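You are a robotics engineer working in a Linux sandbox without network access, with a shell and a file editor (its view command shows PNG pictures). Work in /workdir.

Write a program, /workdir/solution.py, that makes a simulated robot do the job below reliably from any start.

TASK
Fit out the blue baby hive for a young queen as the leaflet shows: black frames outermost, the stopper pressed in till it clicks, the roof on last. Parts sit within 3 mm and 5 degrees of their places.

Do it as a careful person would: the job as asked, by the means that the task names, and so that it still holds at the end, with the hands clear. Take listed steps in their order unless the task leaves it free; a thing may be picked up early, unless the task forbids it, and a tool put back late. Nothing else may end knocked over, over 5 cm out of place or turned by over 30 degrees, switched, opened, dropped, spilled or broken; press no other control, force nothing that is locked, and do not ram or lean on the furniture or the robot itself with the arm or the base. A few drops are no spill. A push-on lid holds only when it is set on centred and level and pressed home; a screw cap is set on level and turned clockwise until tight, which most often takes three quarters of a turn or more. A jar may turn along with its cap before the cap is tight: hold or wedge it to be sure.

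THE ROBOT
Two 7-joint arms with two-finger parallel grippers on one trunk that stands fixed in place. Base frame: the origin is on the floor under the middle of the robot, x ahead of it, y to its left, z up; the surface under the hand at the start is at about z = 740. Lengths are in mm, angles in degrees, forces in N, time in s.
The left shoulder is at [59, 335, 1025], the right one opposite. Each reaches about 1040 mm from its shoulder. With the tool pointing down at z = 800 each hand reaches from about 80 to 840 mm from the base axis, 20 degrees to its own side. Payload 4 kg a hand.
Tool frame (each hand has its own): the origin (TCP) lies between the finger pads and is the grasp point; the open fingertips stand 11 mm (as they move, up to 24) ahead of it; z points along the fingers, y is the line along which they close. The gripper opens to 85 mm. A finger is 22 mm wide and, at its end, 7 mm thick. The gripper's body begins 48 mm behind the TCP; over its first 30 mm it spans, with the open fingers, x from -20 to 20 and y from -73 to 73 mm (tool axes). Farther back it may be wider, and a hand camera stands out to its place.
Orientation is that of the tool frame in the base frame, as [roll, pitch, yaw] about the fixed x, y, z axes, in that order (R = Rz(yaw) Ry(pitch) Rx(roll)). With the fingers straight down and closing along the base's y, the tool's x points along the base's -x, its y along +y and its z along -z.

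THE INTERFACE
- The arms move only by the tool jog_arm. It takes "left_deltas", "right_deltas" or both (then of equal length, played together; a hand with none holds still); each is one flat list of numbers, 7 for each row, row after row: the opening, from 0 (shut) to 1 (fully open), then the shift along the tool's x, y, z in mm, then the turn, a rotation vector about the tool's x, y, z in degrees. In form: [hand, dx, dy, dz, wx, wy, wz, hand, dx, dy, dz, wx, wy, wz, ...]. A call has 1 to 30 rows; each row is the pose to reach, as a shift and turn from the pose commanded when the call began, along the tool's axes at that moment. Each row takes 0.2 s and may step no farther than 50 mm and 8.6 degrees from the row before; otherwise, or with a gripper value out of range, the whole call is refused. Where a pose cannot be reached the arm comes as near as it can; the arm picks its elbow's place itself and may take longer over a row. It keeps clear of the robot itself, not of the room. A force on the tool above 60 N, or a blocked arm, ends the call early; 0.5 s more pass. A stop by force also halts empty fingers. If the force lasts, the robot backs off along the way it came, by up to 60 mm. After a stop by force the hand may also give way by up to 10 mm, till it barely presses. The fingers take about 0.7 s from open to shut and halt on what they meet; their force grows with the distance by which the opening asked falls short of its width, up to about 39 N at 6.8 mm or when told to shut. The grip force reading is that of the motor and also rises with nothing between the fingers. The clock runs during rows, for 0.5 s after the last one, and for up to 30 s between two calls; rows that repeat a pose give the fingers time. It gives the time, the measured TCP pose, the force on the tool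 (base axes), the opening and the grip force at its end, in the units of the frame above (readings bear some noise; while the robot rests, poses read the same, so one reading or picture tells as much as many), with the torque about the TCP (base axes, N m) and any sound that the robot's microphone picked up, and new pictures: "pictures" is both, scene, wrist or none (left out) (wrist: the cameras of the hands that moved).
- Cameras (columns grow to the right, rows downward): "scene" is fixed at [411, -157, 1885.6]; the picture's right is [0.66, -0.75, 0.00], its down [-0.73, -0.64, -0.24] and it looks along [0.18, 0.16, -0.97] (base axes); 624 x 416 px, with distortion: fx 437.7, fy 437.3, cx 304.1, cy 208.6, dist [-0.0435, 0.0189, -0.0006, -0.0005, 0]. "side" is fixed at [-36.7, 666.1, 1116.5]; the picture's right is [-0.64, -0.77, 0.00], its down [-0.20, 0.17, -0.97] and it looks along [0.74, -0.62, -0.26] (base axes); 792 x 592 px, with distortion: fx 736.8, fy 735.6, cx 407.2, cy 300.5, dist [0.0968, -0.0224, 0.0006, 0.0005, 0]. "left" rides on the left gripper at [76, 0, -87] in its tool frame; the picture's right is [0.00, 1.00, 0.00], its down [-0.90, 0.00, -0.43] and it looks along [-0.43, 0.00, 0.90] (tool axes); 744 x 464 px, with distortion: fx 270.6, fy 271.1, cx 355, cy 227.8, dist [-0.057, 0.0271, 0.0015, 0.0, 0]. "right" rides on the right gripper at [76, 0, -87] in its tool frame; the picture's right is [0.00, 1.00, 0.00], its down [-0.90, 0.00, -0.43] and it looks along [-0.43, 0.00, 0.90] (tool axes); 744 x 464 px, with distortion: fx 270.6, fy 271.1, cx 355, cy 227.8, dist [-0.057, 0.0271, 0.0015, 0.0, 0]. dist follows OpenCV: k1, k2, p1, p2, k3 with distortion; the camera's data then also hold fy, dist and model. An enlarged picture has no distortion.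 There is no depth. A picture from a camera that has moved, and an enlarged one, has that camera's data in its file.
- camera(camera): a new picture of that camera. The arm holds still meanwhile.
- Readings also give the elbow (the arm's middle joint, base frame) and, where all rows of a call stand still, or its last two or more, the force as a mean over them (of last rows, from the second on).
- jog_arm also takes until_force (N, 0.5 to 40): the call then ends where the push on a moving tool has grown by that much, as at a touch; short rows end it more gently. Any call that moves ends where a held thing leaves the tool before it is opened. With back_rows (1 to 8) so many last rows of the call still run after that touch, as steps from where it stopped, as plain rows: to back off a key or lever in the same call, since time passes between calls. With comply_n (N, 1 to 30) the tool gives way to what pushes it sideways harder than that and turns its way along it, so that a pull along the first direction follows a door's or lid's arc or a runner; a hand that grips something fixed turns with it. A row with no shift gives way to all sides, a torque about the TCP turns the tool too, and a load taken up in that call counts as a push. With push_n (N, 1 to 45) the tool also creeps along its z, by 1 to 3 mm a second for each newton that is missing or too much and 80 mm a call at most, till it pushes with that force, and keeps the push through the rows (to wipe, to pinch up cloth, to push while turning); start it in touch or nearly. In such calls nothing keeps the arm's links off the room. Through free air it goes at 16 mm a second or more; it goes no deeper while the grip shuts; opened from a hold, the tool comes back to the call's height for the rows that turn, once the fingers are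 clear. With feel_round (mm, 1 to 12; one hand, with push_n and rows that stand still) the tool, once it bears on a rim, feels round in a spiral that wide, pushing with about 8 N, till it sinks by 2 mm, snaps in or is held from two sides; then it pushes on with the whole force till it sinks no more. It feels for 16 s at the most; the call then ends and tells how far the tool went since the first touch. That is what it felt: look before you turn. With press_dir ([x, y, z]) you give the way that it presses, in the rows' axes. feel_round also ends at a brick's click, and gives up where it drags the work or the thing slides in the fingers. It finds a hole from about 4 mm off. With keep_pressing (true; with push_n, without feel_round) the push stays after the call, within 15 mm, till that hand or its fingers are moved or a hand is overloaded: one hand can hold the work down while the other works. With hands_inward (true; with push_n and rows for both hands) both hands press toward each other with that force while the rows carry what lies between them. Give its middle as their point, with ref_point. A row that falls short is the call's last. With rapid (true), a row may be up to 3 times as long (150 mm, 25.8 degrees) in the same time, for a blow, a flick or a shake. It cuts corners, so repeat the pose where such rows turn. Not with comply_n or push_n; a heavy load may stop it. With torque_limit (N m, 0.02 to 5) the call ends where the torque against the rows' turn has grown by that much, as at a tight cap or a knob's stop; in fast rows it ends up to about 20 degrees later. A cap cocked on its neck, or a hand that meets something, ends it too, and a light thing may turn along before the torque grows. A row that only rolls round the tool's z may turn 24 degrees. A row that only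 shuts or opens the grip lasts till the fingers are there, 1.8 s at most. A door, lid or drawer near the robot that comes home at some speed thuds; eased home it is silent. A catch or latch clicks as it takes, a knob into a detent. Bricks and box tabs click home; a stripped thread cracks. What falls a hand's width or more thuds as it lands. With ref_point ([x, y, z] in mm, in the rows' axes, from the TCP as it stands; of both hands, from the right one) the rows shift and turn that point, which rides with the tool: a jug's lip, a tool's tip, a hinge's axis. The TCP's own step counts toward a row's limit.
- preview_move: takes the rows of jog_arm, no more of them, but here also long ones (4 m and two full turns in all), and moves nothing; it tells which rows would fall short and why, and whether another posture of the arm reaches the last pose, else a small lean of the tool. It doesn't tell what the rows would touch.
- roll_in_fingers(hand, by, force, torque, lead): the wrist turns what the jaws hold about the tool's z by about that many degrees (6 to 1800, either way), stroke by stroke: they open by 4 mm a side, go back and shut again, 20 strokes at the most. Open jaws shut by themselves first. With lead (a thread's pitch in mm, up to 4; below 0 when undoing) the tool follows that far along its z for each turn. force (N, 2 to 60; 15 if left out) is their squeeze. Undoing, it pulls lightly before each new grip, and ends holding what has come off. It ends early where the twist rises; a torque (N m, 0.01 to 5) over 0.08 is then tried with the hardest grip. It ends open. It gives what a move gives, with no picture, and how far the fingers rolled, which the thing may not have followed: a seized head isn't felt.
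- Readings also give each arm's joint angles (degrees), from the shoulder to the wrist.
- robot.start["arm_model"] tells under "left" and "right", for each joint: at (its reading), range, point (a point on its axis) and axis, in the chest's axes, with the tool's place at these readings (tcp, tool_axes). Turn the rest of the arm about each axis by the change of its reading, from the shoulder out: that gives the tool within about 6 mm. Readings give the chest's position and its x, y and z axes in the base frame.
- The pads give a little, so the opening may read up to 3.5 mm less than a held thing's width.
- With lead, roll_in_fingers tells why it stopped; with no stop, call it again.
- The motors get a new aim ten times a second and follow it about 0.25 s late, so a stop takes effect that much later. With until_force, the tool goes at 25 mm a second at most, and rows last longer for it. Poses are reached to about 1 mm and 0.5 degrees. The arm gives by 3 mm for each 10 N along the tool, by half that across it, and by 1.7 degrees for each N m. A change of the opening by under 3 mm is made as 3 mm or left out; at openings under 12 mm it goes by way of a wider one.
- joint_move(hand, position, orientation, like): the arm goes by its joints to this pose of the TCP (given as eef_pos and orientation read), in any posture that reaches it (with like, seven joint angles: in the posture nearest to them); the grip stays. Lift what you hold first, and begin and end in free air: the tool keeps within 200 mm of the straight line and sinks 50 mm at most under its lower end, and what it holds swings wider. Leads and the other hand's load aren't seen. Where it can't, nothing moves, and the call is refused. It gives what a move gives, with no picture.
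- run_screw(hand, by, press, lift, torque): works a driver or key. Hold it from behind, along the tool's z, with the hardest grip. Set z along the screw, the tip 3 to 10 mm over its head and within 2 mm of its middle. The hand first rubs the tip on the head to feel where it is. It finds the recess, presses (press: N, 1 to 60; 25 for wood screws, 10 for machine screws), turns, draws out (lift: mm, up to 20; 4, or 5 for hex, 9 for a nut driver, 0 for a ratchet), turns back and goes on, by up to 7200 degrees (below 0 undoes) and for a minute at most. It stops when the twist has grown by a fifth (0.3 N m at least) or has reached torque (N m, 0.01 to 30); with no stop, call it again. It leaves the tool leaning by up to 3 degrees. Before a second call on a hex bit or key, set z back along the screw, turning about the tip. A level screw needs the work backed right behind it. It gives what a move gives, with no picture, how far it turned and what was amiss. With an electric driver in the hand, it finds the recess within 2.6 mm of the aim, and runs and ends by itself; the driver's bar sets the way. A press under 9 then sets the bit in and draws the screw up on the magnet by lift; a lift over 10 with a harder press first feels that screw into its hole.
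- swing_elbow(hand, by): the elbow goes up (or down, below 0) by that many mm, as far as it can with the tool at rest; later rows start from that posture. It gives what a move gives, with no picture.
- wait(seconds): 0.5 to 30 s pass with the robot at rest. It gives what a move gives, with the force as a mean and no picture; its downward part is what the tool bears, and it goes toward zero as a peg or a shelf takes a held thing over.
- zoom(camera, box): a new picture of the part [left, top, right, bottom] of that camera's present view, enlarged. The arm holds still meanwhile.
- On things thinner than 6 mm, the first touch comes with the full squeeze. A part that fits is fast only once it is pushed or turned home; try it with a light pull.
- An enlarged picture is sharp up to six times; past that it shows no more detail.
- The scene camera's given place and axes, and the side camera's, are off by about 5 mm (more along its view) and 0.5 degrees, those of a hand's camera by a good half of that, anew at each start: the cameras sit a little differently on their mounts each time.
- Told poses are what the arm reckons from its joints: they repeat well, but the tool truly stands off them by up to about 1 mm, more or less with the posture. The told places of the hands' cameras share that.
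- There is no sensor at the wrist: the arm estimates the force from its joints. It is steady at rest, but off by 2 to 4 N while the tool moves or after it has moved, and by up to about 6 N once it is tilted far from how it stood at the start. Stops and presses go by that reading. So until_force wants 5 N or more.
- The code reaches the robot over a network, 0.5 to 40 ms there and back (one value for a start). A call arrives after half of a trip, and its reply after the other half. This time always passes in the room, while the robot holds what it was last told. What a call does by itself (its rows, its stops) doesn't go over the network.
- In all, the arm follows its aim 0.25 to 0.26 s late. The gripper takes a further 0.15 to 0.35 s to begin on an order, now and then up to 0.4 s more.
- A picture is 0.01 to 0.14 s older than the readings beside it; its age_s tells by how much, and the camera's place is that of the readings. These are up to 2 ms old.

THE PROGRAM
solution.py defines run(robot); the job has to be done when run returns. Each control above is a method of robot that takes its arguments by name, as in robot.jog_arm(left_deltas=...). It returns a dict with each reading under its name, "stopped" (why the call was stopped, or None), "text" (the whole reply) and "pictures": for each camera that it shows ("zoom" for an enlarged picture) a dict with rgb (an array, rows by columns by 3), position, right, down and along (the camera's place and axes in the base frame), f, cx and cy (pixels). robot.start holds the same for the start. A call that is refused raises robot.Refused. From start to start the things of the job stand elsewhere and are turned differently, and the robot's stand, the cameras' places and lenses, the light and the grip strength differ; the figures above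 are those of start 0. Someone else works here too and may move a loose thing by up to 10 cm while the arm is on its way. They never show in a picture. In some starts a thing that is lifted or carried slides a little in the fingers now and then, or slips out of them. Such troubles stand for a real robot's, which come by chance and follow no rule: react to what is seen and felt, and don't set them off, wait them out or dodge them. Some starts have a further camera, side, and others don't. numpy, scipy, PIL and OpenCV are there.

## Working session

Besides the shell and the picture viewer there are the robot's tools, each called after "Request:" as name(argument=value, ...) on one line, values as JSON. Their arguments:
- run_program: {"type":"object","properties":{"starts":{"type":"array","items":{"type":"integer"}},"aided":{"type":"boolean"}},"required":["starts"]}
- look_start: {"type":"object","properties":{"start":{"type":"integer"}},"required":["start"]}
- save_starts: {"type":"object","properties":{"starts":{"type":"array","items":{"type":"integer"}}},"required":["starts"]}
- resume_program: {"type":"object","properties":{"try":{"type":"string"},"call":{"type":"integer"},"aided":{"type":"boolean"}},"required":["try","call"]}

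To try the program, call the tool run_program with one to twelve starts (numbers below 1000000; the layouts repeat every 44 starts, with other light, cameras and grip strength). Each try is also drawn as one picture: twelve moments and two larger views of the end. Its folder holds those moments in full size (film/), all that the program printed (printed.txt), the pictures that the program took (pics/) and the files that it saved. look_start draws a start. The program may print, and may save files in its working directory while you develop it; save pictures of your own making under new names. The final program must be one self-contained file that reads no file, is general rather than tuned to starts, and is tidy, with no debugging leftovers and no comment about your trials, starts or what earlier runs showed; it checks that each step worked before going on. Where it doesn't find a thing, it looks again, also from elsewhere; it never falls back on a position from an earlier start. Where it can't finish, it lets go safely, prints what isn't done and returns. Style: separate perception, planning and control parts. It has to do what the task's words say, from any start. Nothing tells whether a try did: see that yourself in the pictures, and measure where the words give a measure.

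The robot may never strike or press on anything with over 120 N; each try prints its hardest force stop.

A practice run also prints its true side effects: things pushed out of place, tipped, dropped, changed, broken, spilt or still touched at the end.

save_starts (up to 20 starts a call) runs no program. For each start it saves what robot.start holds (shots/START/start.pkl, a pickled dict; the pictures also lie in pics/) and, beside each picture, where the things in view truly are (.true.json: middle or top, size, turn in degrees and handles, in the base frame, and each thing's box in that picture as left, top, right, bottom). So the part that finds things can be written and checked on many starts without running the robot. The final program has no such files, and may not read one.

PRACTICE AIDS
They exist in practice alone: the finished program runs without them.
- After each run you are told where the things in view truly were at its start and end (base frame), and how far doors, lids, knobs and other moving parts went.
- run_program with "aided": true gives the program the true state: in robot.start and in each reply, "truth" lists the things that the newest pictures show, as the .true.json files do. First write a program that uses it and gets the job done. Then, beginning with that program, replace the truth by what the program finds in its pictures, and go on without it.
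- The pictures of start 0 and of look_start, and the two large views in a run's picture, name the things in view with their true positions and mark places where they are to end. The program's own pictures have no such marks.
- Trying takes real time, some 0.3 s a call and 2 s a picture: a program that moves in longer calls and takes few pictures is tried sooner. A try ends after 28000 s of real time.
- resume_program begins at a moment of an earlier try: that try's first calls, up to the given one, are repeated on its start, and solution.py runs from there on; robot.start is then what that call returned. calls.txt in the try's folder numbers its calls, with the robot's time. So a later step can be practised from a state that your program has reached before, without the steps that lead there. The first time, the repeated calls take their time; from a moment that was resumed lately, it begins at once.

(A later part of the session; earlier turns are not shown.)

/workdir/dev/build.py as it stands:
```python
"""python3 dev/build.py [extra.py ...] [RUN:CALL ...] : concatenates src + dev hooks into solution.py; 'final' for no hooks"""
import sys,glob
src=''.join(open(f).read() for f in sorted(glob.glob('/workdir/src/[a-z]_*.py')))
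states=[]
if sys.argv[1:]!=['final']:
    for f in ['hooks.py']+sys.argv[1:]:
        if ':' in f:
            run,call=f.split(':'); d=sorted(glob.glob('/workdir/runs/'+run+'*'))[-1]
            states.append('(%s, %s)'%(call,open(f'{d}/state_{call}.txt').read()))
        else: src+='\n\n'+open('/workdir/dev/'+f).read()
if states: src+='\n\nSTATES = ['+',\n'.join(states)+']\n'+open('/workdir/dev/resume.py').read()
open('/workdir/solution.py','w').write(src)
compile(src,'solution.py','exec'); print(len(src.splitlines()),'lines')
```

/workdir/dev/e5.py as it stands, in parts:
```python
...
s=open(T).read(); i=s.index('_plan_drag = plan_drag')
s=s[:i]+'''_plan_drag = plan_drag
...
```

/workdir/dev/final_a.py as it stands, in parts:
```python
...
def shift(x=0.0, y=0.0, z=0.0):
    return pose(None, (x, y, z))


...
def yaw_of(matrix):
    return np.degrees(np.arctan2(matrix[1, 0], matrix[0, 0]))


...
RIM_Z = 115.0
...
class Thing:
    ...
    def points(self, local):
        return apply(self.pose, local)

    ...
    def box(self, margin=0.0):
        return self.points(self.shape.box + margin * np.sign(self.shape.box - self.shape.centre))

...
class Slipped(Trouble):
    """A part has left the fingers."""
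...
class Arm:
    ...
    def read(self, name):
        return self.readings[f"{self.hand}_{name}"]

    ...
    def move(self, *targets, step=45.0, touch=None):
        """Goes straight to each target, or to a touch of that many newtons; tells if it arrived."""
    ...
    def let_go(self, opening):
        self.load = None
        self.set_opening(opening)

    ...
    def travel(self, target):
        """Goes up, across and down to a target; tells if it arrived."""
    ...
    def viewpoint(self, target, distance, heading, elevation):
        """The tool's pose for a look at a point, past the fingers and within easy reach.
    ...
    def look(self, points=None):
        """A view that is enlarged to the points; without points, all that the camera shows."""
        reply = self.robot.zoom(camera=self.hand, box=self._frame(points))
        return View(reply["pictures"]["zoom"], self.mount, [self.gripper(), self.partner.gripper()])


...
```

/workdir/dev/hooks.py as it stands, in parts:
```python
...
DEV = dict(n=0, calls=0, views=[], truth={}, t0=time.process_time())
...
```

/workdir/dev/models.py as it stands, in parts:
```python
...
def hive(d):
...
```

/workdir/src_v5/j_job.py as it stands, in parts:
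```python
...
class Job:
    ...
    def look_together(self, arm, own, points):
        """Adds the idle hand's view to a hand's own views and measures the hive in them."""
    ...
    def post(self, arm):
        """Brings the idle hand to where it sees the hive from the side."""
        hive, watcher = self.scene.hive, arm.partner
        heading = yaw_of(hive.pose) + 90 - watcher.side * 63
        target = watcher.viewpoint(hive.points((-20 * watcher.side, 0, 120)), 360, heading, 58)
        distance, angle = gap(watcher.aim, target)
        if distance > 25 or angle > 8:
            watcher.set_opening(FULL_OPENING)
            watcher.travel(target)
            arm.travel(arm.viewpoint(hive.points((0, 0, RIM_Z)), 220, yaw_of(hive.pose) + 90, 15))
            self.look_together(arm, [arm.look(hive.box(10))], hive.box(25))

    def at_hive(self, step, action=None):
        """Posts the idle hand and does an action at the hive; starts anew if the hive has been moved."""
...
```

```bash
cd /workdir; grep -n -A45 'plan roof' runs/037_start132/log.txt | cut -c1-200 | head -70; echo; grep -A60 'plan roof' runs/037_start137/log.txt | grep -E '^\s+\.c|plan' | cut -c1-170 | head -70
```

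```text
835:c589 v174 plan roof R own w18.0 ax1 cost 1.0 skew0 open32 [750.8 -351.9 814.8 | 179.7 -30.0 -84.2] (array([ 0., -0., -0.]), array([ 0., -0., -0.])) cpu 0.1
836-   .c590 jog_a r t973 [637.7, -156.8, 969.5] w 85.2 0.1 F [-0.7, 1.3, -2.8] q [-29, 47, -72, 93, 57, 46, -21]   
837-   .c591 joint r t978 [757.9, -358.4, 968.9] w 85.2 0.0 F [-2.5, 0.6, -0.7] q [5, 69, -47, 16, 74, 104, -95]   
838-   .c592 jog_a r t979 [781.6, -353.8, 908.2] w 85.2 0.0 F [-3.9, -0.6, -0.8] q [9, 77, -44, 5, 74, 102, -91]   {'right hand out of reach, approached as far as the arm can': 'row 5 (row 5: joint 4 
839-c593 v175 confirm roof True [750.5 -354.6 747.9 | -0.1 -0.1 -84.5] 0.78/0.94/1176
840-   .c594 jog_a r t981 [750.6, -351.8, 909.5] w 85.2 0.2 F [-1.5, 1.8, -1.5] q [1, 69, -51, 32, 75, 99, -107]   
841-   .c595 jog_a r t982 [750.6, -351.7, 909.4] w 85.2 0.2 F [-1.6, 1.5, -0.8] q [1, 70, -50, 32, 75, 99, -107]   
842-c596 v176 confirm roof True [750.3 -354.5 748.2 | -0.1 0.0 -84.4] 0.78/0.94/1312
843-   .c597 jog_a r t984 [750.5, -351.8, 909.9] w 32.4 0.1 F [-2.2, 1.4, -1.5] q [1, 70, -50, 31, 75, 99, -107]   
844-   .c598 jog_a r t988 [750.2, -351.2, 816.4] w 32.4 0.0 F [-4.3, 0.4, 0.6] q [-1, 75, -50, 39, 76, 92, -115] {'until_force': 6.0}  
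845-   .c599 jog_a r t990 [750.2, -351.2, 816.6] w 18.0 43.5 F [-4.6, 0.0, 0.9] q [-1, 75, -50, 39, 76, 92, -115]   
846-   .c600 jog_a r t992 [750.6, -351.5, 841.4] w 18.0 43.3 F [-1.8, 1.8, -5.1] q [-1, 73, -50, 37, 75, 93, -113]   
847-c600 v176    res roof True [0.43 0.59 0.59] [-0.03  0.02 -0.12]
848-   .c601 jog_a r t996 [656.2, -370.7, 1180.8] w 18.0 42.7 F [-1.5, 0.5, -3.6] q [8, 49, -23, 14, 54, 118, -83]   
849-c601 v176    res roof True [0.11 0.44 0.92] [-0.03  0.02 -0.12]
850-   .c602 joint r t1005 [643.9, -69.3, 1179.3] w 18.0 42.8 F [-0.1, 2.5, -3.9] q [4, 55, -84, 15, 45, 108, 56]   
851-   .c603 jog_a r t1009 [721.0, -54.7, 948.2] w 18.0 42.7 F [-1.2, 2.1, -5.0] q [-4, 73, -84, 35, 50, 84, 58]   
852-c603 v176    res roof True [-0.24  0.15  0.11] [-0.04 -0.01 -0.21]
853-c605 v178 track hive True ['0.74/0.85/1788'] [721.7 -52.0 739.6 | 0.1 -0.0 -89.8]
854-c605 v178 track roof True ['0.81/0.98/864', '0.67/0.84/1960'] 
855-c605 v178   sense roof [ 0.95 -0.19 31.91 -0.12  0.59 -0.11] bias [ 1.15 -0.87 -0.73  0.02  0.02  0.19] hold [1.1 -0.3 73.7 | 179.9 -29.4 179.9]
856-   .c606 jog_a r t1011 [720.6, -52.3, 952.8] w 18.0 43.4 F [1.2, 2.5, -4.6] q [-3, 72, -84, 34, 50, 85, 58] {'until_force': 6.0}  
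857-c606 v178    res roof True [-0.69  0.55 -0.51] [-0.11  0.21 -0.06]
858-c608 v180 track hive True ['0.86/0.86/1548'] [721.8 -51.9 739.4 | 0.1 -0.0 -89.8]
859-c608 v180 track roof True ['0.85/0.98/864', '0.64/0.90/1964'] 
860-c608 v180   sense roof [-0.22 -0.76 36.68 -0.33  0.08 -0.1 ] bias [ 1.15 -0.87 -0.73  0.02  0.02  0.19] hold [0.7 -0.4 73.7 | 179.8 -29.2 -180.0]
861-   .c609 jog_a r t1012 [720.9, -52.7, 952.9] w 18.0 42.9 F [1.1, 2.4, -4.5] q [-3, 72, -84, 34, 50, 85, 58] {'until_force': 6.0}  
862-c609 v180    res roof True [-0.35 -0.05 -0.22] [ 0.18  0.24 -0.15]
863-   .c610 jog_a r t1014 [721.2, -53.2, 933.5] w 18.0 43.2 F [0.6, 4.1, -2.5] q [-4, 74, -83, 36, 50, 83, 57] {'until_force': 6.0}  
864-c610 v180    res roof True [-0.2  -0.54 -0.62] [ 0.18  0.33 -0.1 ]
865-c612 v182 track hive True ['0.87/0.83/1264'] [721.7 -51.9 739.3 | 0.2 -0.0 -89.8]
866-c612 v182 track roof True ['0.83/0.98/864', '0.68/0.90/2032'] 
867-c612 v182   sense roof [ 0.43 -0.06 17.42 -0.24  0.07 -0.15] bias [ 1.15 -0.87 -0.73  0.02  0.02  0.19] hold [0.9 -0.2 73.7 | 179.9 -29.4 -180.0]
868-   .c613 jog_a r t1016 [721.2, -53.1, 933.8] w 18.0 43.1 F [0.7, 4.2, -2.3] q [-4, 74, -83, 36, 50, 83, 57] {'until_force': 6.0}  
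869-c613 v182    res roof True [ 0.05 -0.33 -0.28] [ 0.07  0.15 -0.2 ]
870-c613 v182 lower roof 0.0
871-   .c614 jog_a r t1018 [721.1, -52.6, 915.8] w 18.0 43.5 F [0.8, 0.1, 1.4] q [-5, 75, -84, 39, 52, 81, 57] {'until_force': 6.0}  
872-c614 v182    res roof True [-0.1   0.18  0.72] [ 0.07  0.15 -0.2 ]
873-   .c615 jog_a r t1019 [721.1, -52.6, 914.8] w 23.6 0.0 F [0.5, 2.2, 1.3] q [-5, 76, -84, 39, 52, 81, 57]   
874-   .c616 jog_a r t1021 [720.5, -52.4, 955.7] w 23.6 0.0 F [-1.3, 2.1, -3.8] q [-3, 72, -84, 34, 50, 86, 58]   
875-   .c617 jog_a r t1023 [720.4, -52.4, 955.7] w 85.2 0.1 F [-1.3, 1.9, -3.9] q [-3, 72, -84, 34, 50, 86, 58]   
876-   .c618 jog_a r t1025 [761.4, -139.5, 966.2] w 85.2 0.0 F [-0.1, 3.1, 0.5] q [-7, 76, -88, 17, 44, 93, 74]   
877-   .c619 jog_a r t1026 [761.4, -139.4, 966.5] w 85.2 0.0 F [-0.1, 3.0, 0.3] q [-7, 76, -88, 17, 44, 93, 74]   
878-   .c621 jog_a r t1028 [681.5, -140.7, 966.4] w 85.2 0.1 F [-0.8, 3.8, -0.5] q [-24, 74, -91, 55, 44, 78, 58]   
879-   .c622 jog_a r t1029 [681.7, -140.3, 966.2] w 85.2 0.1 F [-0.8, 2.9, -0.7] q [-24, 74, -91, 55, 44, 78, 58]   
880-c624 v185 track hive True ['0.85/0.80/1204'] [721.8 -52.0 739.3 | 0.2 -0.0 -89.8]

c566 v163 plan roof R own w18.0 ax1 cost 1.0 skew0 open32 [751.0 -367.4 815.5 | 180.0 -30.1 87.9] (array([ 0.,  0., -0.]), array([ 0.,  0., -0.])) cpu 0.1
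   .c567 jog_a r t910 [670.5, -363.9, 910.0] w 85.2 0.0 F [0.2, -1.3, -1.1] q [-39, 70, -73, 54, 34, 82, 78]   
   .c568 jog_a r t911 [670.5, -363.8, 910.0] w 85.2 0.0 F [0.2, -1.2, -1.1] q [-39, 70, -73, 54, 34, 82, 78]   
   .c570 jog_a r t913 [750.1, -367.1, 909.2] w 85.2 0.1 F [0.0, -0.3, -1.4] q [-22, 76, -69, 18, 36, 98, 90]   
   .c571 jog_a r t914 [750.1, -367.3, 909.7] w 85.2 0.1 F [-0.1, -0.4, -1.2] q [-22, 76, -69, 18, 36, 98, 90]   
   .c573 jog_a r t916 [750.1, -367.3, 909.8] w 32.0 0.0 F [0.0, -0.4, -1.2] q [-22, 76, -69, 18, 36, 98, 90]   
   .c574 jog_a r t921 [750.6, -366.8, 816.1] w 32.0 0.0 F [0.5, -1.4, -2.0] q [-26, 82, -69, 27, 38, 87, 89] {'until_force': 6.0}  
   .c575 jog_a r t922 [750.5, -367.0, 816.2] w 18.0 31.1 F [0.6, -1.6, -1.7] q [-26, 82, -69, 27, 38, 87, 89]   
   .c576 jog_a r t924 [751.2, -366.9, 840.8] w 18.0 30.3 F [-0.7, -1.3, -4.4] q [-25, 80, -69, 26, 37, 90, 89]   
   .c577 jog_a r t926 [744.8, -365.1, 910.5] w 0.0 23.3 F [-0.3, -0.5, -1.2] q [-24, 75, -69, 22, 35, 96, 88]  stopped in row 4 (right hand): the held thing left the tool
   .c578 jog_a r t929 [732.1, -361.8, 995.4] w 0.0 23.2 F [-0.9, -0.8, -1.9] q [-20, 70, -68, 11, 34, 107, 88]   
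   .c579 jog_a l t933 [499.7, 410.0, 1150.0] w 85.2 0.0 F [-0.9, -0.2, 0.8] q [-153, 9, -138, 107, 173, -41, -159]   
   .c580 jog_a l t934 [499.7, 409.9, 1149.8] w 85.2 0.0 F [-1.0, -0.2, 0.8] q [-153, 9, -138, 107, 173, -41, -159]   
   .c581 joint l t940 [500.3, 409.6, 1150.0] w 85.2 0.2 F [-0.6, -2.3, 1.4] q [-84, 45, -124, 106, 64, 70, -45]   
   .c582 jog_a l t942 [500.4, 409.6, 1150.1] w 85.2 0.0 F [-0.6, -2.3, 1.5] q [-84, 45, -124, 106, 64, 70, -45]   
   .c583 jog_a r t944 [731.7, -361.6, 995.7] w 85.2 0.0 F [0.3, -1.5, -1.8] q [-20, 70, -68, 11, 34, 107, 88]   
   .c584 jog_a r t945 [713.3, -357.2, 1044.9] w 85.2 0.1 F [-0.4, -0.6, -1.3] q [-20, 66, -68, 11, 32, 110, 85]   
   .c585 joint r t956 [637.0, -194.3, 1044.9] w 85.2 0.0 F [0.5, -2.4, -1.4] q [15, 47, -46, 70, 77, 100, -118]   
   .c586 jog_a r t957 [637.4, -194.1, 985.0] w 85.2 0.1 F [0.6, -1.1, -1.2] q [14, 51, -46, 75, 79, 97, -125]   
   .c588 jog_a r t961 [693.3, -360.0, 995.6] w 85.2 0.1 F [-0.3, -0.6, -1.0] q [-32, 55, -76, 65, 61, 81, -33]   
   .c589 jog_a r t962 [693.2, -359.9, 996.0] w 85.2 0.1 F [-0.3, -0.6, -1.0] q [-32, 55, -76, 65, 61, 81, -33]   
   .c591 jog_a r t966 [623.3, -521.3, 984.7] w 85.2 0.0 F [-1.6, -1.7, -3.8] q [-71, 84, -109, 73, 53, 75, 47]   
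   .c592 jog_a r t967 [623.2, -521.4, 984.8] w 85.2 0.1 F [-1.7, -1.8, -3.8] q [-71, 84, -109, 73, 53, 75, 47]   
   .c594 jog_a r t970 [549.8, -354.6, 1024.8] w 85.2 0.1 F [-1.6, -2.1, -2.6] q [-54, 9, -55, 124, 58, 9, -55]   
   .c595 jog_a r t971 [550.0, -354.7, 1024.6] w 85.2 0.1 F [-1.7, -2.1, -2.7] q [-54, 9, -55, 124, 58, 9, -55]   
   .c597 jog_a r t986 [636.6, -187.6, 984.8] w 85.2 0.0 F [0.0, -2.8, -2.1] q [26, 45, -20, 74, 64, 84, -120]   
   .c598 jog_a r t987 [636.6, -187.7, 985.2] w 85.2 0.2 F [0.1, -2.7, -2.0] q [26, 45, -20, 74, 64, 84, -120]   
   .c600 jog_a r t991 [696.6, -362.0, 995.6] w 85.2 0.0 F [0.0, -1.1, -1.2] q [-29, 50, -63, 64, 49, 75, -28]   
   .c601 jog_a r t992 [696.6, -362.0, 996.0] w 85.2 0.0 F [0.1, -1.1, -1.1] q [-29, 50, -63, 64, 49, 75, -28]   
   .c603 jog_a r t996 [620.4, -530.8, 984.5] w 85.2 0.0 F [-2.2, -2.0, -3.7] q [-73, 79, -100, 72, 43, 71, 54]   
   .c604 jog_a r t997 [620.4, -530.8, 984.7] w 85.2 0.1 F [-2.3, -2.0, -3.7] q [-73, 79, -100, 72, 43, 71, 54]   
   .c606 jog_a r t1000 [544.3, -356.1, 1026.3] w 85.2 0.0 F [-1.3, -2.4, -3.0] q [-46, 6, -45, 125, 38, 6, -36]   
   .c607 jog_a r t1001 [544.5, -356.1, 1026.2] w 85.2 0.1 F [-1.3, -2.4, -3.0] q [-46, 6, -45, 125, 38, 6, -36]   
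c608 v173 plan roof R own w18.0 ax1 cost 1.0 skew0 open32 [748.6 -367.3 815.3 | -179.6 -29.9 87.7] (array([ 0.,  0., -0.]), array([ 0.,  0., -0.])) cpu 0.1
   .c609 jog_a r t1016 [544.5, -356.1, 1026.2] w 85.2 0.2 F [-1.3, -2.5, -2.9] q [-46, 6, -45, 125, 38, 6, -36]   
   .c610 joint r t1022 [668.5, -364.3, 969.7] w 85.2 0.1 F [0.1, -1.1, -1.3] q [-38, 75, -99, 48, 55, 98, 68]   
   .c611 jog_a r t1024 [668.4, -364.4, 910.2] w 85.2 0.0 F [-0.9, -0.2, -0.9] q [-40, 80, -98, 54, 58, 92, 68]   
   .c613 jog_a r t1026 [748.6, -367.5, 909.2] w 85.2 0.0 F [-1.1, -1.7, -1.8] q [-22, 80, -97, 17, 63, 102, 86]   
   .c614 jog_a r t1027 [748.6, -367.3, 909.4] w 85.2 0.0 F [-1.2, -1.5, -1.9] q [-22, 80, -97, 17, 63, 102, 86]   
   .c616 jog_a r t1029 [748.6, -367.4, 909.3] w 31.6 0.1 F [-1.1, -1.5, -1.8] q [-22, 80, -97, 17, 63, 102, 86]   
   .c617 jog_a r t1034 [748.8, -367.2, 815.6] w 31.6 0.1 F [0.9, -1.4, -0.9] q [-26, 88, -97, 28, 65, 93, 84] {'until_force': 6.0}  
   .c618 jog_a r t1036 [748.7, -367.2, 815.7] w 18.0 31.1 F [0.8, -1.1, -0.6] q [-26, 88, -97, 28, 65, 93, 85]   
   .c619 jog_a r t1038 [749.1, -367.8, 840.0] w 18.0 31.0 F [-0.5, -1.4, -4.7] q [-26, 86, -96, 26, 64, 95, 85]   
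   .c620 jog_a l t1041 [568.4, 157.6, 993.3] w 85.2 0.0 F [-2.6, 0.4, 1.5] q [-54, 77, -99, 122, 103, 32, -33]   
   .c621 jog_a l t1042 [568.5, 157.8, 993.4] w 85.2 0.1 F [-2.7, 0.4, 1.6] q [-54, 77, -99, 122, 103, 32, -33]   
   .c622 jog_a r t1047 [636.8, -336.8, 1179.0] w 18.0 31.0 F [-1.4, -1.3, -5.0] q [-21, 51, -43, 15, 3, 118, 81]   
   .c623 joint r t1055 [629.5, -54.0, 1179.0] w 18.0 30.6 F [-0.1, -1.6, -5.3] q [0, 39, -74, 57, 61, 85, -45]   
   .c624 jog_a r t1058 [629.9, -54.0, 962.4] w 18.0 30.5 F [-0.5, -1.9, -5.7] q [-4, 48, -66, 88, 73, 60, -68]   
   .c627 jog_a r t1062 [630.2, -53.9, 1179.4] w 18.0 30.9 F [-1.4, -2.5, -6.7] q [1, 39, -73, 57, 60, 85, -44]   
   .c628 joint r t1068 [615.1, -62.0, 1179.1] w 18.0 30.9 F [-0.2, -1.5, -4.7] q [5, 55, -87, 14, 46, 113, 63]   
   .c629 jog_a r t1072 [710.5, -42.9, 947.9] w 18.0 30.2 F [-0.5, -1.8, -4.7] q [1, 74, -80, 24, 45, 92, 71]   
   .c632 jog_a r t1073 [710.5, -42.8, 947.7] w 18.0 30.8 F [-0.5, -2.0, -4.8] q [1, 74, -80, 24, 45, 92, 71] {'until_force': 6.0}  
   .c633 jog_a r t1075 [710.4, -43.0, 928.6] w 18.0 31.0 F [0.4, -0.8, -4.0] q [0, 75, -83, 28, 48, 90, 70] {'until_force': 6.0}  
   .c636 jog_a r t1077 [710.9, -43.2, 928.8] w 18.0 30.6 F [-0.1, -0.6, -4.3] q [1, 75, -83, 26, 48, 91, 71] {'until_force': 6.0}  
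   .c637 jog_a r t1079 [711.3, -43.2, 910.7] w 18.0 30.7 F [-0.5, -2.0, -2.4] q [0, 77, -82, 29, 48, 88, 71] {'until_force': 6.0}  
   .c638 jog_a r t1080 [710.3, -42.6, 909.8] w 22.4 0.1 F [-1.2, -1.8, -1.4] q [-1, 77, -82, 29, 48, 88, 70]   
   .c639 jog_a r t1082 [710.8, -42.7, 952.4] w 22.4 0.0 F [-0.8, -0.8, -1.0] q [2, 74, -82, 22, 47, 93, 72]   
   .c640 jog_a r t1084 [710.7, -42.7, 952.2] w 84.8 0.0 F [-0.8, -0.8, -1.0] q [2, 74, -82, 22, 47, 93, 72]   
   .c641 jog_a r t1086 [734.5, -129.3, 949.9] w 84.8 0.0 F [-1.5, -1.4, -2.4] q [-8, 81, -89, 15, 36, 98, 86]   
   .c642 jog_a r t1087 [742.7, -129.5, 950.6] w 84.8 0.1 F [-1.6, -1.8, -1.7] q [-2, 81, -92, 2, 41, 104, 90]   {'right hand out of reach, approached as far as the arm ca
   .c644 jog_a r t1089 [687.1, -144.4, 950.2] w 84.8 0.0 F [-0.6, -1.4, -3.1] q [-21, 81, -93, 43, 38, 87, 76]   
   .c645 jog_a r t1090 [687.4, -144.2, 950.0] w 84.8 0.1 F [-0.6, -1.3, -3.1] q [-21, 81, -93, 43, 38, 87, 76]   
   .c648 jog_a l t1095 [499.6, 409.6, 1150.1] w 85.2 0.1 F [-2.2, -0.4, 1.5] q [-84, 44, -124, 106, 63, 70, -44]   
   .c649 jog_a l t1096 [499.6, 409.7, 1150.0] w 85.2 0.1 F [-2.1, -0.4, 1.5] q [-84, 44, -124, 106, 63, 70, -44]   
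   .c650 jog_a r t1097 [687.2, -143.5, 1001.7] w 84.8 0.0 F [-1.4, -1.6, -2.5] q [-19, 77, -96, 38, 38, 92, 74]   
   .c651 joint r t1104 [499.9, -409.9, 1150.3] w 84.8 0.0 F [-1.7, -1.8, -2.6] q [-84, 45, -124, 106, 63, 71, -44]   
   .c652 jog_a r t1105 [500.0, -410.0, 1150.3] w 84.8 0.1 F [-1.6, -1.8, -2.6] q [-84, 45, -124, 106, 63, 71, -44]   
```

```bash
cd /workdir; cat src/h_pick.py
```

```text
SKEWS = [turn("x", roll) @ turn("z", yaw) for roll, yaw in product((0, -15, 15), (0, -18, 18, -36, 36))]


@dataclass(eq=False)
class Pick:
    """How an arm takes up a part that is turned by a twin.

    The hand may stand askew, for the jaws square the part up. It comes down to the entry
    and leaves by the exit; both are shifts from the grip.
    """
    chain: Chain
    twin: np.ndarray
    grip: Grip
    skew: int = 0
    opening: float = None
    entry: np.ndarray = None
    exit: np.ndarray = None
    cost: float = NO_PICK

    def tool(self, part_pose):
        pinch = shift(z=finger_reach(self.grip.width) - 5)
        return part_pose @ self.twin @ self.grip.tool @ pinch @ SKEWS[self.skew] @ inv(pinch)


class Surroundings:
    """What a hand has to keep clear of round a part; all of it ends below a height."""

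    def __init__(self, part, things, table, height):
        self.things = sorted(things, key=lambda thing: np.linalg.norm(thing.middle() - part.middle()))
        self.height = height
        mat = np.clip(lowest(part) - TABLE_Z, 0, BOARD_THICKNESS)
        self.into_table = inv(shift(z=mat) @ table.pose)

    @classmethod
    def within(cls, scene, part):
        return cls(part, scene.others(part), scene.table, scene.skyline([]))

    def _over_table(self, points):
        inside, _, height = apply(self.into_table, points).T
        return height[inside > -6].min(initial=25.0) + 0.5

    def hits(self, hand):
        """A quick test by the hand's corners alone."""
        corners = hand.points(hand.shape.corners)
        return self._over_table(corners) < 0.3 or any(
            depth_of_points(apply(inv(thing.pose), corners), thing.shape, 0.3) < 0.3 for thing in self.things)

    def room(self, thing, *more):
        points = thing.points(np.r_[thing.shape.corners, thing.shape.edge])
        return min(self._over_table(points), clearance(thing, [*self.things, *more]))

    def passes(self, thing, places, least, *more):
        """Whether a thing keeps more than the least room as it is shifted along straight legs."""
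        for start, end in zip(places, places[1:]):
            steps = int(np.ceil(np.linalg.norm(end - start) / 10))
            for place in np.linspace(start, end, steps + 1)[1:]:
                if self.room(thing.at(shift(*(place - places[0])) @ thing.pose), *more) <= least:
                    return False
        return True


def hands_fit(held, grip, room):
    """Whether one hand can come for a grip, and the other then draw back from the held one."""
    giver, taker = (gripper_at(each.tool, each.approach_opening) for each in (held, grip))
    return held.tool[:3, 2] @ grip.tool[:3, 2] < 0.82 - room / 25 and all(
        clearance(one.at(one.pose @ shift(z=-back)), [other]) > room
        for back in (0, 12, 30) for one, other in ((giver, taker), (taker, giver)))


def meeting_pose(left_tool, right_tool, middle, height):
    """A part's pose before the chest at which both hands reach their tools in it with ease."""
    wanted = [(0.6, -0.7, -0.35), (0.6, 0.7, -0.35), UP]
    given = [left_tool[:3, 2], right_tool[:3, 2], left_tool[:3, 0]]
    rotation = Rotation.align_vectors(wanted, given, weights=(1, 1, 0.02))[0].as_matrix()
    return pose(rotation, (600, 0, height) - rotation @ middle)


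class Fetching:
    """Plans how a step's part gets into a hand that can set it in its place.

    The hands pass the part between them if it does not lie so that one of them can take
    it by one of the step's own grips. The first chain is that of the usual hand.
    """

    def __init__(self, step, chains):
        self.step, self.part, self.chains = step, step.part, chains
        self.soft = step.grips[0].soft
        self.failed = []
        self.passing_costs = {}

    def other(self, chain):
        return self.chains[chain is self.chains[0]]

    def placing_cost(self, chain, grip):
        """How hard it is for an arm to set the part in its place by one of the step's grips."""
        tools = [self.step.target(offset) @ grip.tool for offset in (self.step.gates[0], (0, 0, 0))]
        excess = strain(chain, tools)
        usual = chain is self.chains[0]
        return grip.cost + excess + 12 * (not usual) if excess < (40 if usual else 12) else np.inf

    def free(self, grip):
        """Whether the open hand can come straight along its fingers for a grip."""
        hand = gripper_at(grip.tool, grip.approach_opening)
        return all(clearance(hand.at(grip.tool @ shift(z=-back)), [self.part.at(np.eye(4))]) > 0.8
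                   for back in (0, 15, 35))

    def last_pass(self, taker, held, room):
        """The best twin and grip of the step's own by which an arm can take the part over."""
        costs = {grip: self.placing_cost(taker, grip) for grip in self.step.grips}
        options = product(sorted((grip for grip in costs if costs[grip] < np.inf), key=costs.get),
                          self.part.twins())
        return next((Pick(taker, twin, grip) for grip, twin in options
                     if hands_fit(held, grip.twinned(twin), room)), None)

    def next_pass(self, giver, held, room):
        """How the other arm takes the part over: for good, or to pass it back. None if it can't."""
        taker = self.other(giver)
        last = self.last_pass(taker, held, room)
        if last or min(self.placing_cost(giver, grip) for grip in self.step.grips) == np.inf:
            return last
        options = sorted(any_grips(self.part.shape, self.soft),
                         key=lambda grip: grip.cost + 12 * held.tool[:3, 2] @ grip.tool[:3, 2])
        return next((Pick(taker, np.eye(4), grip) for grip in options[:400] if hands_fit(held, grip, room)
                     and self.free(grip) and self.last_pass(giver, grip, room)), None)

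    def passing_cost(self, chain, grip):
        """What it costs to get from a grip to one of the step's own."""
        if (chain, grip) not in self.passing_costs:
            following = self.next_pass(chain, grip, HAND_ROOMS[0])
            self.passing_costs[chain, grip] = 15 * (following.grip not in self.step.grips) if following else np.inf
        return self.passing_costs[chain, grip]

    def _options(self, own, skews):
        """Picks by the step's own grips or by any others, each with the least that it costs."""
        part, step = self.part, self.step
        twins = part.twins() if own or part.symmetry < 90 else [np.eye(4)]
        grips = step.grips if own else any_grips(part.shape, self.soft)
        for twin, grip, chain in product(twins, grips, self.chains):
            if (part.pose @ twin @ grip.tool)[2, 2] > 0.1:
                continue
            if own:
                base = self.placing_cost(chain, grip) + gap(part.pose @ twin, step.target())[1] / 30
            else:
                base = 40 + grip.cost + 3 * (chain is self.chains[0])
            for skew in skews:
                pick = Pick(chain, twin, grip, skew)
                tool = pick.tool(part.pose)
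                if SHORTEST_STRETCH - 30 < chain.stretch(tool) < FULL_STRETCH + 3:
                    lean = 180 - lean_of(tool)
                    awkward = max(0.0, lean - 50) / 2 + (0 if own else lean / 10 + 3 * (tool[0, 0] < 0))
                    askew = lean_of(SKEWS[skew]) + abs(yaw_of(SKEWS[skew])) * 2 / 3
                    yield base + strain(chain, [tool]) + awkward + askew, pick

    def _route(self, pick, around):
        """Sets a pick's opening, entry and exit; returns what its lack of room costs."""
        grip, part, tool = pick.grip, self.part, pick.tool(self.part.pose)
        shut = gripper_at(tool, grip.width)
        if around.hits(shut) or around.room(shut) < 0.3:
            return np.inf
        low = 180 - lean_of(tool) > EASY_LEAN
        if low and not pick.chain.reaches(tool):
            return np.inf

        def way(things, asides, least, *more):
            for aside in asides:
                corner = shift(*aside) @ tool
                moved = [thing.at(shift(*aside) @ thing.pose) for thing in things]
                places = [each[:3, 3] for each in (tool, corner, raised(pick.chain, corner, moved, around.height))]
                reached = pick.chain.reaches(corner) if low else pick.chain.stretch(corner) < FULL_STRETCH + 3
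                if reached and all(around.passes(thing, places, bound, *more) for thing, bound in zip(things, least)):
                    return shift(*aside)
            return None

        def crowding(opening):
            hand = gripper_at(tool, opening)
            room, slack = around.room(hand), clearance(hand, [part]) if pick.skew else (opening - grip.width) / 2
            return 6 * max(0.0, 3.0 - room) + 3 * max(0.0, 5.0 - slack) if min(room, slack - 1.5) > 0.3 else np.inf

        extras = (14, 8, 22, 32) if pick.skew else (14, 8)
        pick.opening = min((min(grip.width + extra, FULL_OPENING) for extra in extras), key=crowding)
        cost, wide = crowding(pick.opening), gripper_at(tool, pick.opening)
        backwards = [-back * tool[:3, 2] for back in (0, 30, 80)]
        pick.entry = way([wide], backwards, [min(around.room(wide), 1.0) - 0.3], part) if cost < np.inf else None
        if pick.entry is None:
            return np.inf
        sideways = [apply(turn("z", angle), (length, 0, 6)) for length in (15, 45) for angle in range(0, 360, 45)]
        pick.exit = way([part, shut], backwards + sideways, [min(around.room(part), 0.0) - 1.5, 0.0])
        if pick.exit is None:
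            pick.exit, cost = pick.entry, cost + 25
        return cost + 8 * sum(np.less(gap(tool, earlier), (12, 25)).all() for earlier in self.failed)

    def pick(self, around):
        """The best way to take up the part, or None."""
        best, least = None, np.inf
        for own, skews in product((True, False), ([0], range(1, len(SKEWS)))):
            if least < 40 * (not own) + 12 * (0 not in skews) + 5:
                continue
            for cost, pick in sorted(self._options(own, skews), key=lambda option: option[0]):
                if cost >= least - 2:
                    break
                cost += self._route(pick, around)
                if cost < least and not own:
                    cost += self.passing_cost(pick.chain, pick.grip)
                if cost < least:
                    best, least = replace(pick, cost=cost), cost
        return best


def cost_after(fetching, scene, thing, new_pose):
    """What the best pick would cost once a thing, and what rests on it, has been moved."""
    old_pose, thing.pose = thing.pose, new_pose
    scene.follow()
    pick = Fetching(fetching.step, fetching.chains).pick(Surroundings.within(scene, fetching.part))
    thing.pose = old_pose
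    scene.follow()
    return pick.cost if pick else NO_PICK


def plan_room(fetching, scene):
    """What a pick costs after the most helpful slide of the hive, and the hive's pose then.

    For a part in or behind the hive, a nearer hive helps even if no pick comes of it at once.
    """
    hive, part = scene.hive, fetching.part
    x, y, _ = apply(inv(hive.pose), part.middle())
    beside = abs(x) - HIVE.high[0] - part.shape.radius
    options = [(np.inf, None)]
    for goal in hive_moves(scene) if beside < 60 and scene.cover not in scene.seats else ():
        cost, way = cost_after(fetching, scene, hive, goal), (goal - hive.pose)[:3, 3]
        if cost < NO_PICK:
            options.append((cost + 0.05 * np.linalg.norm(way), goal))
        elif beside < 0 and y > HIVE.low[1] and way[0] < -25:
            options.append((cost + way[0] + abs(way[1]) / 5, goal))
    return min(options, key=itemgetter(0))


def needs_edge(fetching):
    """Whether a part lies so flat that no hand could take it up even from a bare table."""
    part = fetching.part
    alone = part.at(shift(*((620, 0, TABLE_Z) - np.r_[part.middle()[:2], lowest(part)])) @ part.pose)
    bare = Surroundings(alone, [], Scene().table, TABLE_Z + RIM_Z)
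    return Fetching(replace(fetching.step, part=alone), fetching.chains).pick(bare) is None


def drag_ways(part, around, to_edge):
    """Clear shifts that take a part into the open or part way over the table's edge, the best first."""
    middle, least = part.middle(), min(around.room(part), 0.0) - 1.5
    edges = np.concatenate([thing.points(thing.shape.edge) for thing in around.things])
    walls = cKDTree(edges[edges[:, 2] > lowest(part) + 12, :2])
    depth = apply(around.into_table, middle)[0]
    depths = np.r_[np.arange(OVERHANG_DEPTH if to_edge else 60, depth + 40, 12), depth]
    ways = np.array([(goal - depth, aside, 0) for goal in depths for aside in range(-150, 151, 15)])
    costs = ((0.9 if to_edge else 0.3) * ways[:, 0] + 0.1 * np.linalg.norm(ways, axis=1)
             - np.minimum(walls.query((middle + ways @ around.into_table[:3, :3])[:, :2])[0], 110))
    for way in ways[np.argsort(costs)] @ around.into_table[:3, :3]:
        if np.linalg.norm(way) > 12 and around.passes(part, [middle, middle + way], least):
            yield way


def pressing_hands(part, around):
    """Shut hands just over a part's level faces, those near its middle first; none where it would tip."""
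    shape, above = part.shape, apply(inv(part.pose), part.middle() + 1e4 * UP)
    level = shape.face_normal @ part.pose[2, :3] > 0.75
    spots = part.points(shape.face[level & ~shape.hides(shape.face, above)])
    spots = spots[spots[:, 2] < lowest(part) + 45]
    spots = spots[np.argsort(np.linalg.norm((spots - part.points(shape.face.mean(0)))[:, :2], axis=1))]
    for spot, heading in product(np.r_[spots[:2], spots[4:60:8]], sorted(range(-90, 91, 15), key=abs)):
        for grip in top_grips(spot, 0, (30, 40, 20, 50, 10, 0), heading):
            hand = gripper_at(shift(z=2) @ grip.tool, 0)
            if not around.hits(hand) and around.room(hand, part) > 0.5:
                yield hand


@dataclass
class Drag:
    """An arm, the pose at which its shut fingers press on a part, and the way they take it."""
    chain: Chain
    tool: np.ndarray
    way: np.ndarray


def plan_drag(fetching, scene):
    """What a pick costs after the most helpful drag of the part, and that drag."""
    part = fetching.part
    around = Surroundings.within(scene, part)
    hands = list(pressing_hands(part, around))

    def drag_along(way):
        for hand, chain in product(hands, fetching.chains):
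            tools, start = [hand.pose, shift(*way) @ hand.pose], hand.pose[:3, 3]
            top = raised(chain, hand.pose, [hand], around.height)[:3, 3]
            if (strain(chain, tools) < 8 and not around.hits(hand.at(tools[1]))
                    and all(around.passes(hand, [start, end], 0.5) for end in (start + way, top))):
                return Drag(chain, shift(z=-2) @ hand.pose, way)
        return None

    options = []
    for way in islice(drag_ways(part, around, needs_edge(fetching)), 60):
        if len(options) < 8 and all(np.linalg.norm(way - drag.way) > 20 for _, drag in options):
            drag = drag_along(way)
            if drag:
                cost = cost_after(fetching, scene, part, shift(*way) @ part.pose)
                options.append((cost + 2 * len(options), drag))
    return min(options, key=itemgetter(0), default=(np.inf, None))
```

```bash
cd /workdir; grep -h 'plan roof' runs/03[5-7]_start*/log.txt | cut -c1-110; grep -h 'plan stopper' runs/037_start*/log.txt | cut -c1-110;  grep -h 'plan inner' runs/037_start*/log.txt | cut -c1-110; cat dev/drop.py dev/dp.py
```

```text
c553 v168 plan roof R own w18.0 ax1 cost 1.0 skew0 open32 [735.0 -353.8 816.1 | -179.9 -30.2 89.9] (array([-0.
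c592 v178 plan roof R own w18.0 ax1 cost 1.0 skew0 open32 [736.7 -354.4 815.5 | -179.9 -30.4 89.9] (array([-0.
c849 v254 plan roof R own w18.0 ax1 cost 0.0 skew0 open32 [756.6 -330.6 814.4 | -179.6 -9.8 93.4] (array([-0.,
c778 v214 plan roof R own w18.0 ax1 cost 1.5 skew0 open32 [745.9 -348.3 814.7 | -179.7 -39.9 87.6] (array([ 0.
c818 v224 plan roof R own w18.0 ax1 cost 1.5 skew7 open50 [772.0 -186.0 876.7 | -139.0 -47.0 37.5] (array([ 0.
c709 v203 plan roof R own w18.0 ax1 cost 1.5 skew0 open32 [761.6 -386.7 814.3 | -180.0 -39.9 80.4] (array([ 0.
c607 v177 plan roof R own w18.0 ax1 cost 0.0 skew0 open32 [763.3 -329.8 813.6 | -179.8 -9.9 93.7] (array([-0.,
c640 v181 plan roof R own w18.0 ax1 cost 0.5 skew0 open32 [747.1 -353.5 815.3 | -179.7 -19.9 91.2] (array([-0.
c664 v189 plan roof R own w18.0 ax1 cost 0.5 skew0 open32 [750.6 -351.6 814.9 | -179.5 -19.9 95.3] (array([-0.
c774 v228 plan roof R own w18.0 ax1 cost 0.0 skew0 open32 [770.5 -394.5 814.2 | -179.7 -9.9 80.6] (array([ 0.,
c815 v238 plan roof R own w18.0 ax1 cost 0.0 skew0 open32 [765.8 -395.0 814.1 | -179.8 -9.9 80.8] (array([ 0.,
c607 v175 plan roof R own w18.0 ax1 cost 1.0 skew0 open32 [751.2 -366.0 815.7 | -179.7 -30.1 87.6] (array([ 0.
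c647 v185 plan roof R own w18.0 ax1 cost 1.5 skew0 open32 [713.1 -268.5 871.7 | 179.8 -13.5 -91.9] (array([-0.
c1358 v398 plan roof R own w18.0 ax1 cost 1.0 skew0 open32 [758.9 -340.6 815.5 | -179.8 -29.8 85.9] (array([ 0
c740 v203 plan roof R own w18.0 ax1 cost 1.5 skew0 open32 [747.3 -370.1 814.3 | -179.6 -40.0 84.9] (array([ 0.
c780 v213 plan roof R own w18.0 ax1 cost 1.5 skew0 open32 [730.0 -62.8 913.4 | -179.4 -43.4 91.7] (array([-0.,
c657 v186 plan roof R own w18.0 ax1 cost 0.5 skew0 open32 [755.9 -335.1 815.5 | -179.9 -19.8 90.0] (array([-0.
c589 v174 plan roof R own w18.0 ax1 cost 1.0 skew0 open32 [750.8 -351.9 814.8 | 179.7 -30.0 -84.2] (array([ 0.
c515 v154 plan roof R own w18.0 ax1 cost 0.0 skew0 open32 [769.2 -394.4 814.3 | -179.7 -10.0 80.6] (array([ 0.
c557 v159 plan roof R own w18.0 ax1 cost 0.5 skew0 open32 [775.8 -383.5 815.2 | -179.8 -20.1 86.3] (array([ 0.
c566 v163 plan roof R own w18.0 ax1 cost 1.0 skew0 open32 [751.0 -367.4 815.5 | 180.0 -30.1 87.9] (array([ 0.,
c608 v173 plan roof R own w18.0 ax1 cost 1.0 skew0 open32 [748.6 -367.3 815.3 | -179.6 -29.9 87.7] (array([ 0.
c516 v161 plan roof R own w18.0 ax1 cost 0.5 skew0 open32 [757.5 -335.5 815.7 | -179.7 -20.0 86.2] (array([ 0.
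c606 v182 plan roof R own w18.0 ax1 cost 0.0 skew0 open32 [746.6 -356.3 814.3 | -179.7 -9.8 85.1] (array([ 0.,
c553 v162 plan roof R own w18.0 ax1 cost 1.0 skew0 open32 [744.8 -353.5 815.5 | -179.7 -29.9 88.8] (array([ 0.
c519 v157 plan roof R own w18.0 ax1 cost 2.0 skew0 open32 [758.0 -344.5 813.1 | 180.0 -50.2 -86.3] (array([ 0.
c561 v163 plan roof R own w18.0 ax1 cost 0.0 skew0 open32 [752.7 -333.6 814.4 | -179.5 -9.7 93.2] (array([-0.,
c528 v156 plan roof R own w18.0 ax1 cost 1.5 skew0 open32 [747.7 -348.7 814.9 | -179.7 -39.9 87.6] (array([ 0.
c536 v156 plan roof R own w18.0 ax1 cost 0.5 skew0 open32 [762.2 -336.4 815.5 | 179.6 -20.1 -85.9] (array([ 0.
c598 v174 plan roof R own w18.0 ax1 cost 0.5 skew0 open32 [746.5 -354.7 815.2 | -179.8 -20.1 91.2] (array([-0.
c545 v162 plan stopper R own w32.0 ax0 cost 0.0 skew0 open46 [603.6 -495.4 781.0 | 178.0 -30.0 31.7] (array([ 
c470 v142 plan stopper R own w32.0 ax0 cost 0.0 skew0 open46 [589.8 -499.9 781.5 | 178.4 -29.5 31.6] (array([ 
c512 v147 plan stopper R own w32.0 ax0 cost 0.0 skew0 open46 [608.3 -502.0 781.0 | 179.9 -30.0 27.7] (array([ 
c522 v151 plan stopper R own w32.0 ax0 cost 0.0 skew0 open46 [587.4 -486.3 780.6 | -179.7 -29.5 49.5] (array([
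c472 v149 plan stopper R own w32.0 ax0 cost 0.0 skew0 open46 [590.3 -454.0 781.6 | 179.7 -28.9 40.2] (array([ 
c556 v166 plan stopper R own w32.0 ax0 cost 0.0 skew0 open46 [577.2 -476.4 781.0 | -179.2 -28.4 46.2] (array([
c508 v150 plan stopper R own w32.0 ax0 cost 0.0 skew0 open46 [583.3 -474.8 781.1 | -179.7 -28.2 23.2] (array([
c471 v143 plan stopper R own w32.0 ax0 cost 0.0 skew0 open46 [608.2 -492.8 781.1 | -179.9 -29.8 39.4] (array([
c517 v151 plan stopper R own w32.0 ax0 cost 0.0 skew0 open46 [602.5 -476.9 781.7 | -178.6 -29.1 68.3] (array([
c482 v144 plan stopper R own w32.0 ax0 cost 0.0 skew0 open46 [584.0 -463.5 780.1 | 179.9 -29.4 47.7] (array([ 
c491 v144 plan stopper R own w32.0 ax0 cost 0.0 skew0 open46 [611.5 -471.8 781.2 | -180.0 -29.9 27.7] (array([
c552 v162 plan stopper R own w32.0 ax0 cost 0.0 skew0 open46 [590.3 -487.2 780.9 | -179.9 -29.9 37.4] (array([
c468 v141 plan inner cover R own w16.0 ax0 cost 0.0 skew0 open30 [586.4 -344.9 781.3 | 179.6 -34.7 5.8] (array
c509 v151 plan inner cover R own w16.0 ax0 cost 0.0 skew0 open30 [587.8 -349.0 781.2 | 179.8 -34.7 5.6] (array
c440 v133 plan inner cover R own w16.0 ax0 cost 0.0 skew0 open30 [611.3 -349.6 780.9 | 179.8 -35.0 -9.2] (arra
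c482 v138 plan inner cover R own w16.0 ax0 cost 0.0 skew0 open30 [614.8 -350.1 781.1 | 179.9 -35.0 -3.6] (arra
c492 v142 plan inner cover R own w16.0 ax0 cost 0.0 skew0 open30 [589.4 -333.6 781.5 | 179.9 -35.1 -2.2] (arra
c442 v140 plan inner cover R own w16.0 ax0 cost 0.0 skew0 open30 [596.7 -301.9 781.8 | 179.8 -34.7 -3.6] (arra
c511 v151 plan inner cover R own w16.0 ax0 cost 0.0 skew0 open30 [586.3 -324.5 781.0 | 179.8 -34.4 -4.8] (arra
c478 v141 plan inner cover R own w16.0 ax0 cost 0.0 skew0 open30 [582.9 -323.1 781.0 | 179.8 -34.3 -0.9] (arra
c438 v132 plan inner cover R own w16.0 ax0 cost 0.0 skew0 open30 [595.4 -341.2 781.7 | 179.4 -34.7 4.0] (array
c487 v142 plan inner cover R own w16.0 ax0 cost 0.0 skew0 open30 [589.4 -324.7 781.7 | 179.3 -34.5 3.7] (array
c452 v135 plan inner cover R own w16.0 ax0 cost 0.0 skew0 open30 [586.9 -310.7 781.6 | 179.9 -34.1 -2.2] (arra
c461 v135 plan inner cover R own w16.0 ax0 cost 0.0 skew0 open30 [597.9 -320.4 781.7 | 179.6 -34.7 4.3] (array
c474 v141 plan inner cover R own w16.0 ax0 cost 0.0 skew0 open30 [583.5 -335.4 781.2 | 179.9 -34.9 1.3] (array
c516 v151 plan inner cover R own w16.0 ax0 cost 0.0 skew0 open30 [583.4 -333.9 781.2 | -179.8 -35.1 1.3] (arra
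# practice only: lets chosen parts go in mid-carry, to exercise the recovery
DEV['dropped'] = []; DEV['tail'] = 1500
_place = Job.place
def place(s, step):
    rng = DEV.setdefault('rng', np.random.default_rng(int(abs(s.robot.start['left_eef_pos'][0] * 977 + s.robot.start['right_eef_pos'][1] * 131)) + DROP_SEED))
    if step not in DEV['dropped'] and step not in DEV.setdefault('spared', []):
        if rng.random() < DROP_P.get(step.part.name, DROP_P['*']):
            DEV['dropped'].append(step); arm = s.worker
            start, over = arm.raised(arm.aim), arm.raised(arm.tool_for(step.target(step.gates[0])))
            path = eased_path(arm.aim, start, 30) + eased_path(start, over, 30)
            k = int(rng.integers(5, len(path) - 1)); path = path[:k + 3][-MOST_ROWS:] if len(path[:k + 3]) > MOST_ROWS and False else path[:k + 3]
            if len(path) > MOST_ROWS: arm._play(path[:-20]); k -= len(path) - 20; path = path[-20:]
            back = inv(arm.aim); wide = min(FULL_OPENING, arm.grip.width + 8)
            rows = [float(v) for i, t in enumerate(path) for v in ((wide if i >= k else arm.opening) / FULL_OPENING, *to_twist(back @ t))]
            reply = s.robot.jog_arm(**{arm.hand + '_deltas': rows}); arm.opening = wide; arm.aim = path[-1]
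            arm.readings.update(reply); step.part.pose = arm.pose @ arm.hold; arm.load = None
            raise Slipped('DROP %s at %s' % (step.part.name, step.part.middle().round()))
        DEV['spared'].append(step)
    return _place(s, step)
Job.place = place
DROP_SEED=2; DROP_P={'*':0.3}
```

```bash
cd /workdir; rm -rf src_v6; cp -r src src_v6; python3 - <<'E'
p='src/j_job.py'; s=open(p).read()
old='''            watcher.travel(target)
            arm.travel(arm.viewpoint(hive.points((0, 0, RIM_Z)), 220, yaw_of(hive.pose) + 90, 15))
            self.look_together(arm, [arm.look(hive.box(10))], hive.box(25))
'''
new='''            watcher.travel(target)
            if not arm.load:
                arm.travel(arm.viewpoint(hive.points((0, 0, RIM_Z)), 220, yaw_of(hive.pose) + 90, 15))
                self.look_together(arm, [arm.look(hive.box(10))], hive.box(25))
'''
assert s.count(old)==1; open(p,'w').write(s.replace(old,new))
E
cat > dev/lowdrop.py <<'E'
# practice only: lets chosen parts go just after the lift, so that they are fetched again with the watcher parked
DEV['dropped'] = []; DEV['tail'] = 900
_take_up = Job.take_up
def take_up(s, arm, part, pick):
    rng = DEV.setdefault('rng', np.random.default_rng(int(abs(s.robot.start['left_eef_pos'][0] * 977 + s.robot.start['right_eef_pos'][1] * 131))))
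    r = _take_up(s, arm, part, pick)
    step = next(x for x in s.steps if x.part is part)
    if r and step not in DEV['dropped'] and step not in DEV.setdefault('spared', []):
        if rng.random() < {'roof': .7, 'inner cover': .6, 'stopper': .5, 'feeder': .6}.get(part.name, .25):
            DEV['dropped'].append(step)
            arm.move(shift(z=-22) @ arm.aim, step=10); arm.let_go(arm.grip.release_opening)
            raise Slipped('SET BACK %s' % part.name)
        DEV['spared'].append(step)
    return r
Job.take_up = take_up
E
python3 dev/build.py trace.py goon.py lowdrop.py
```

```text
2882 lines
```

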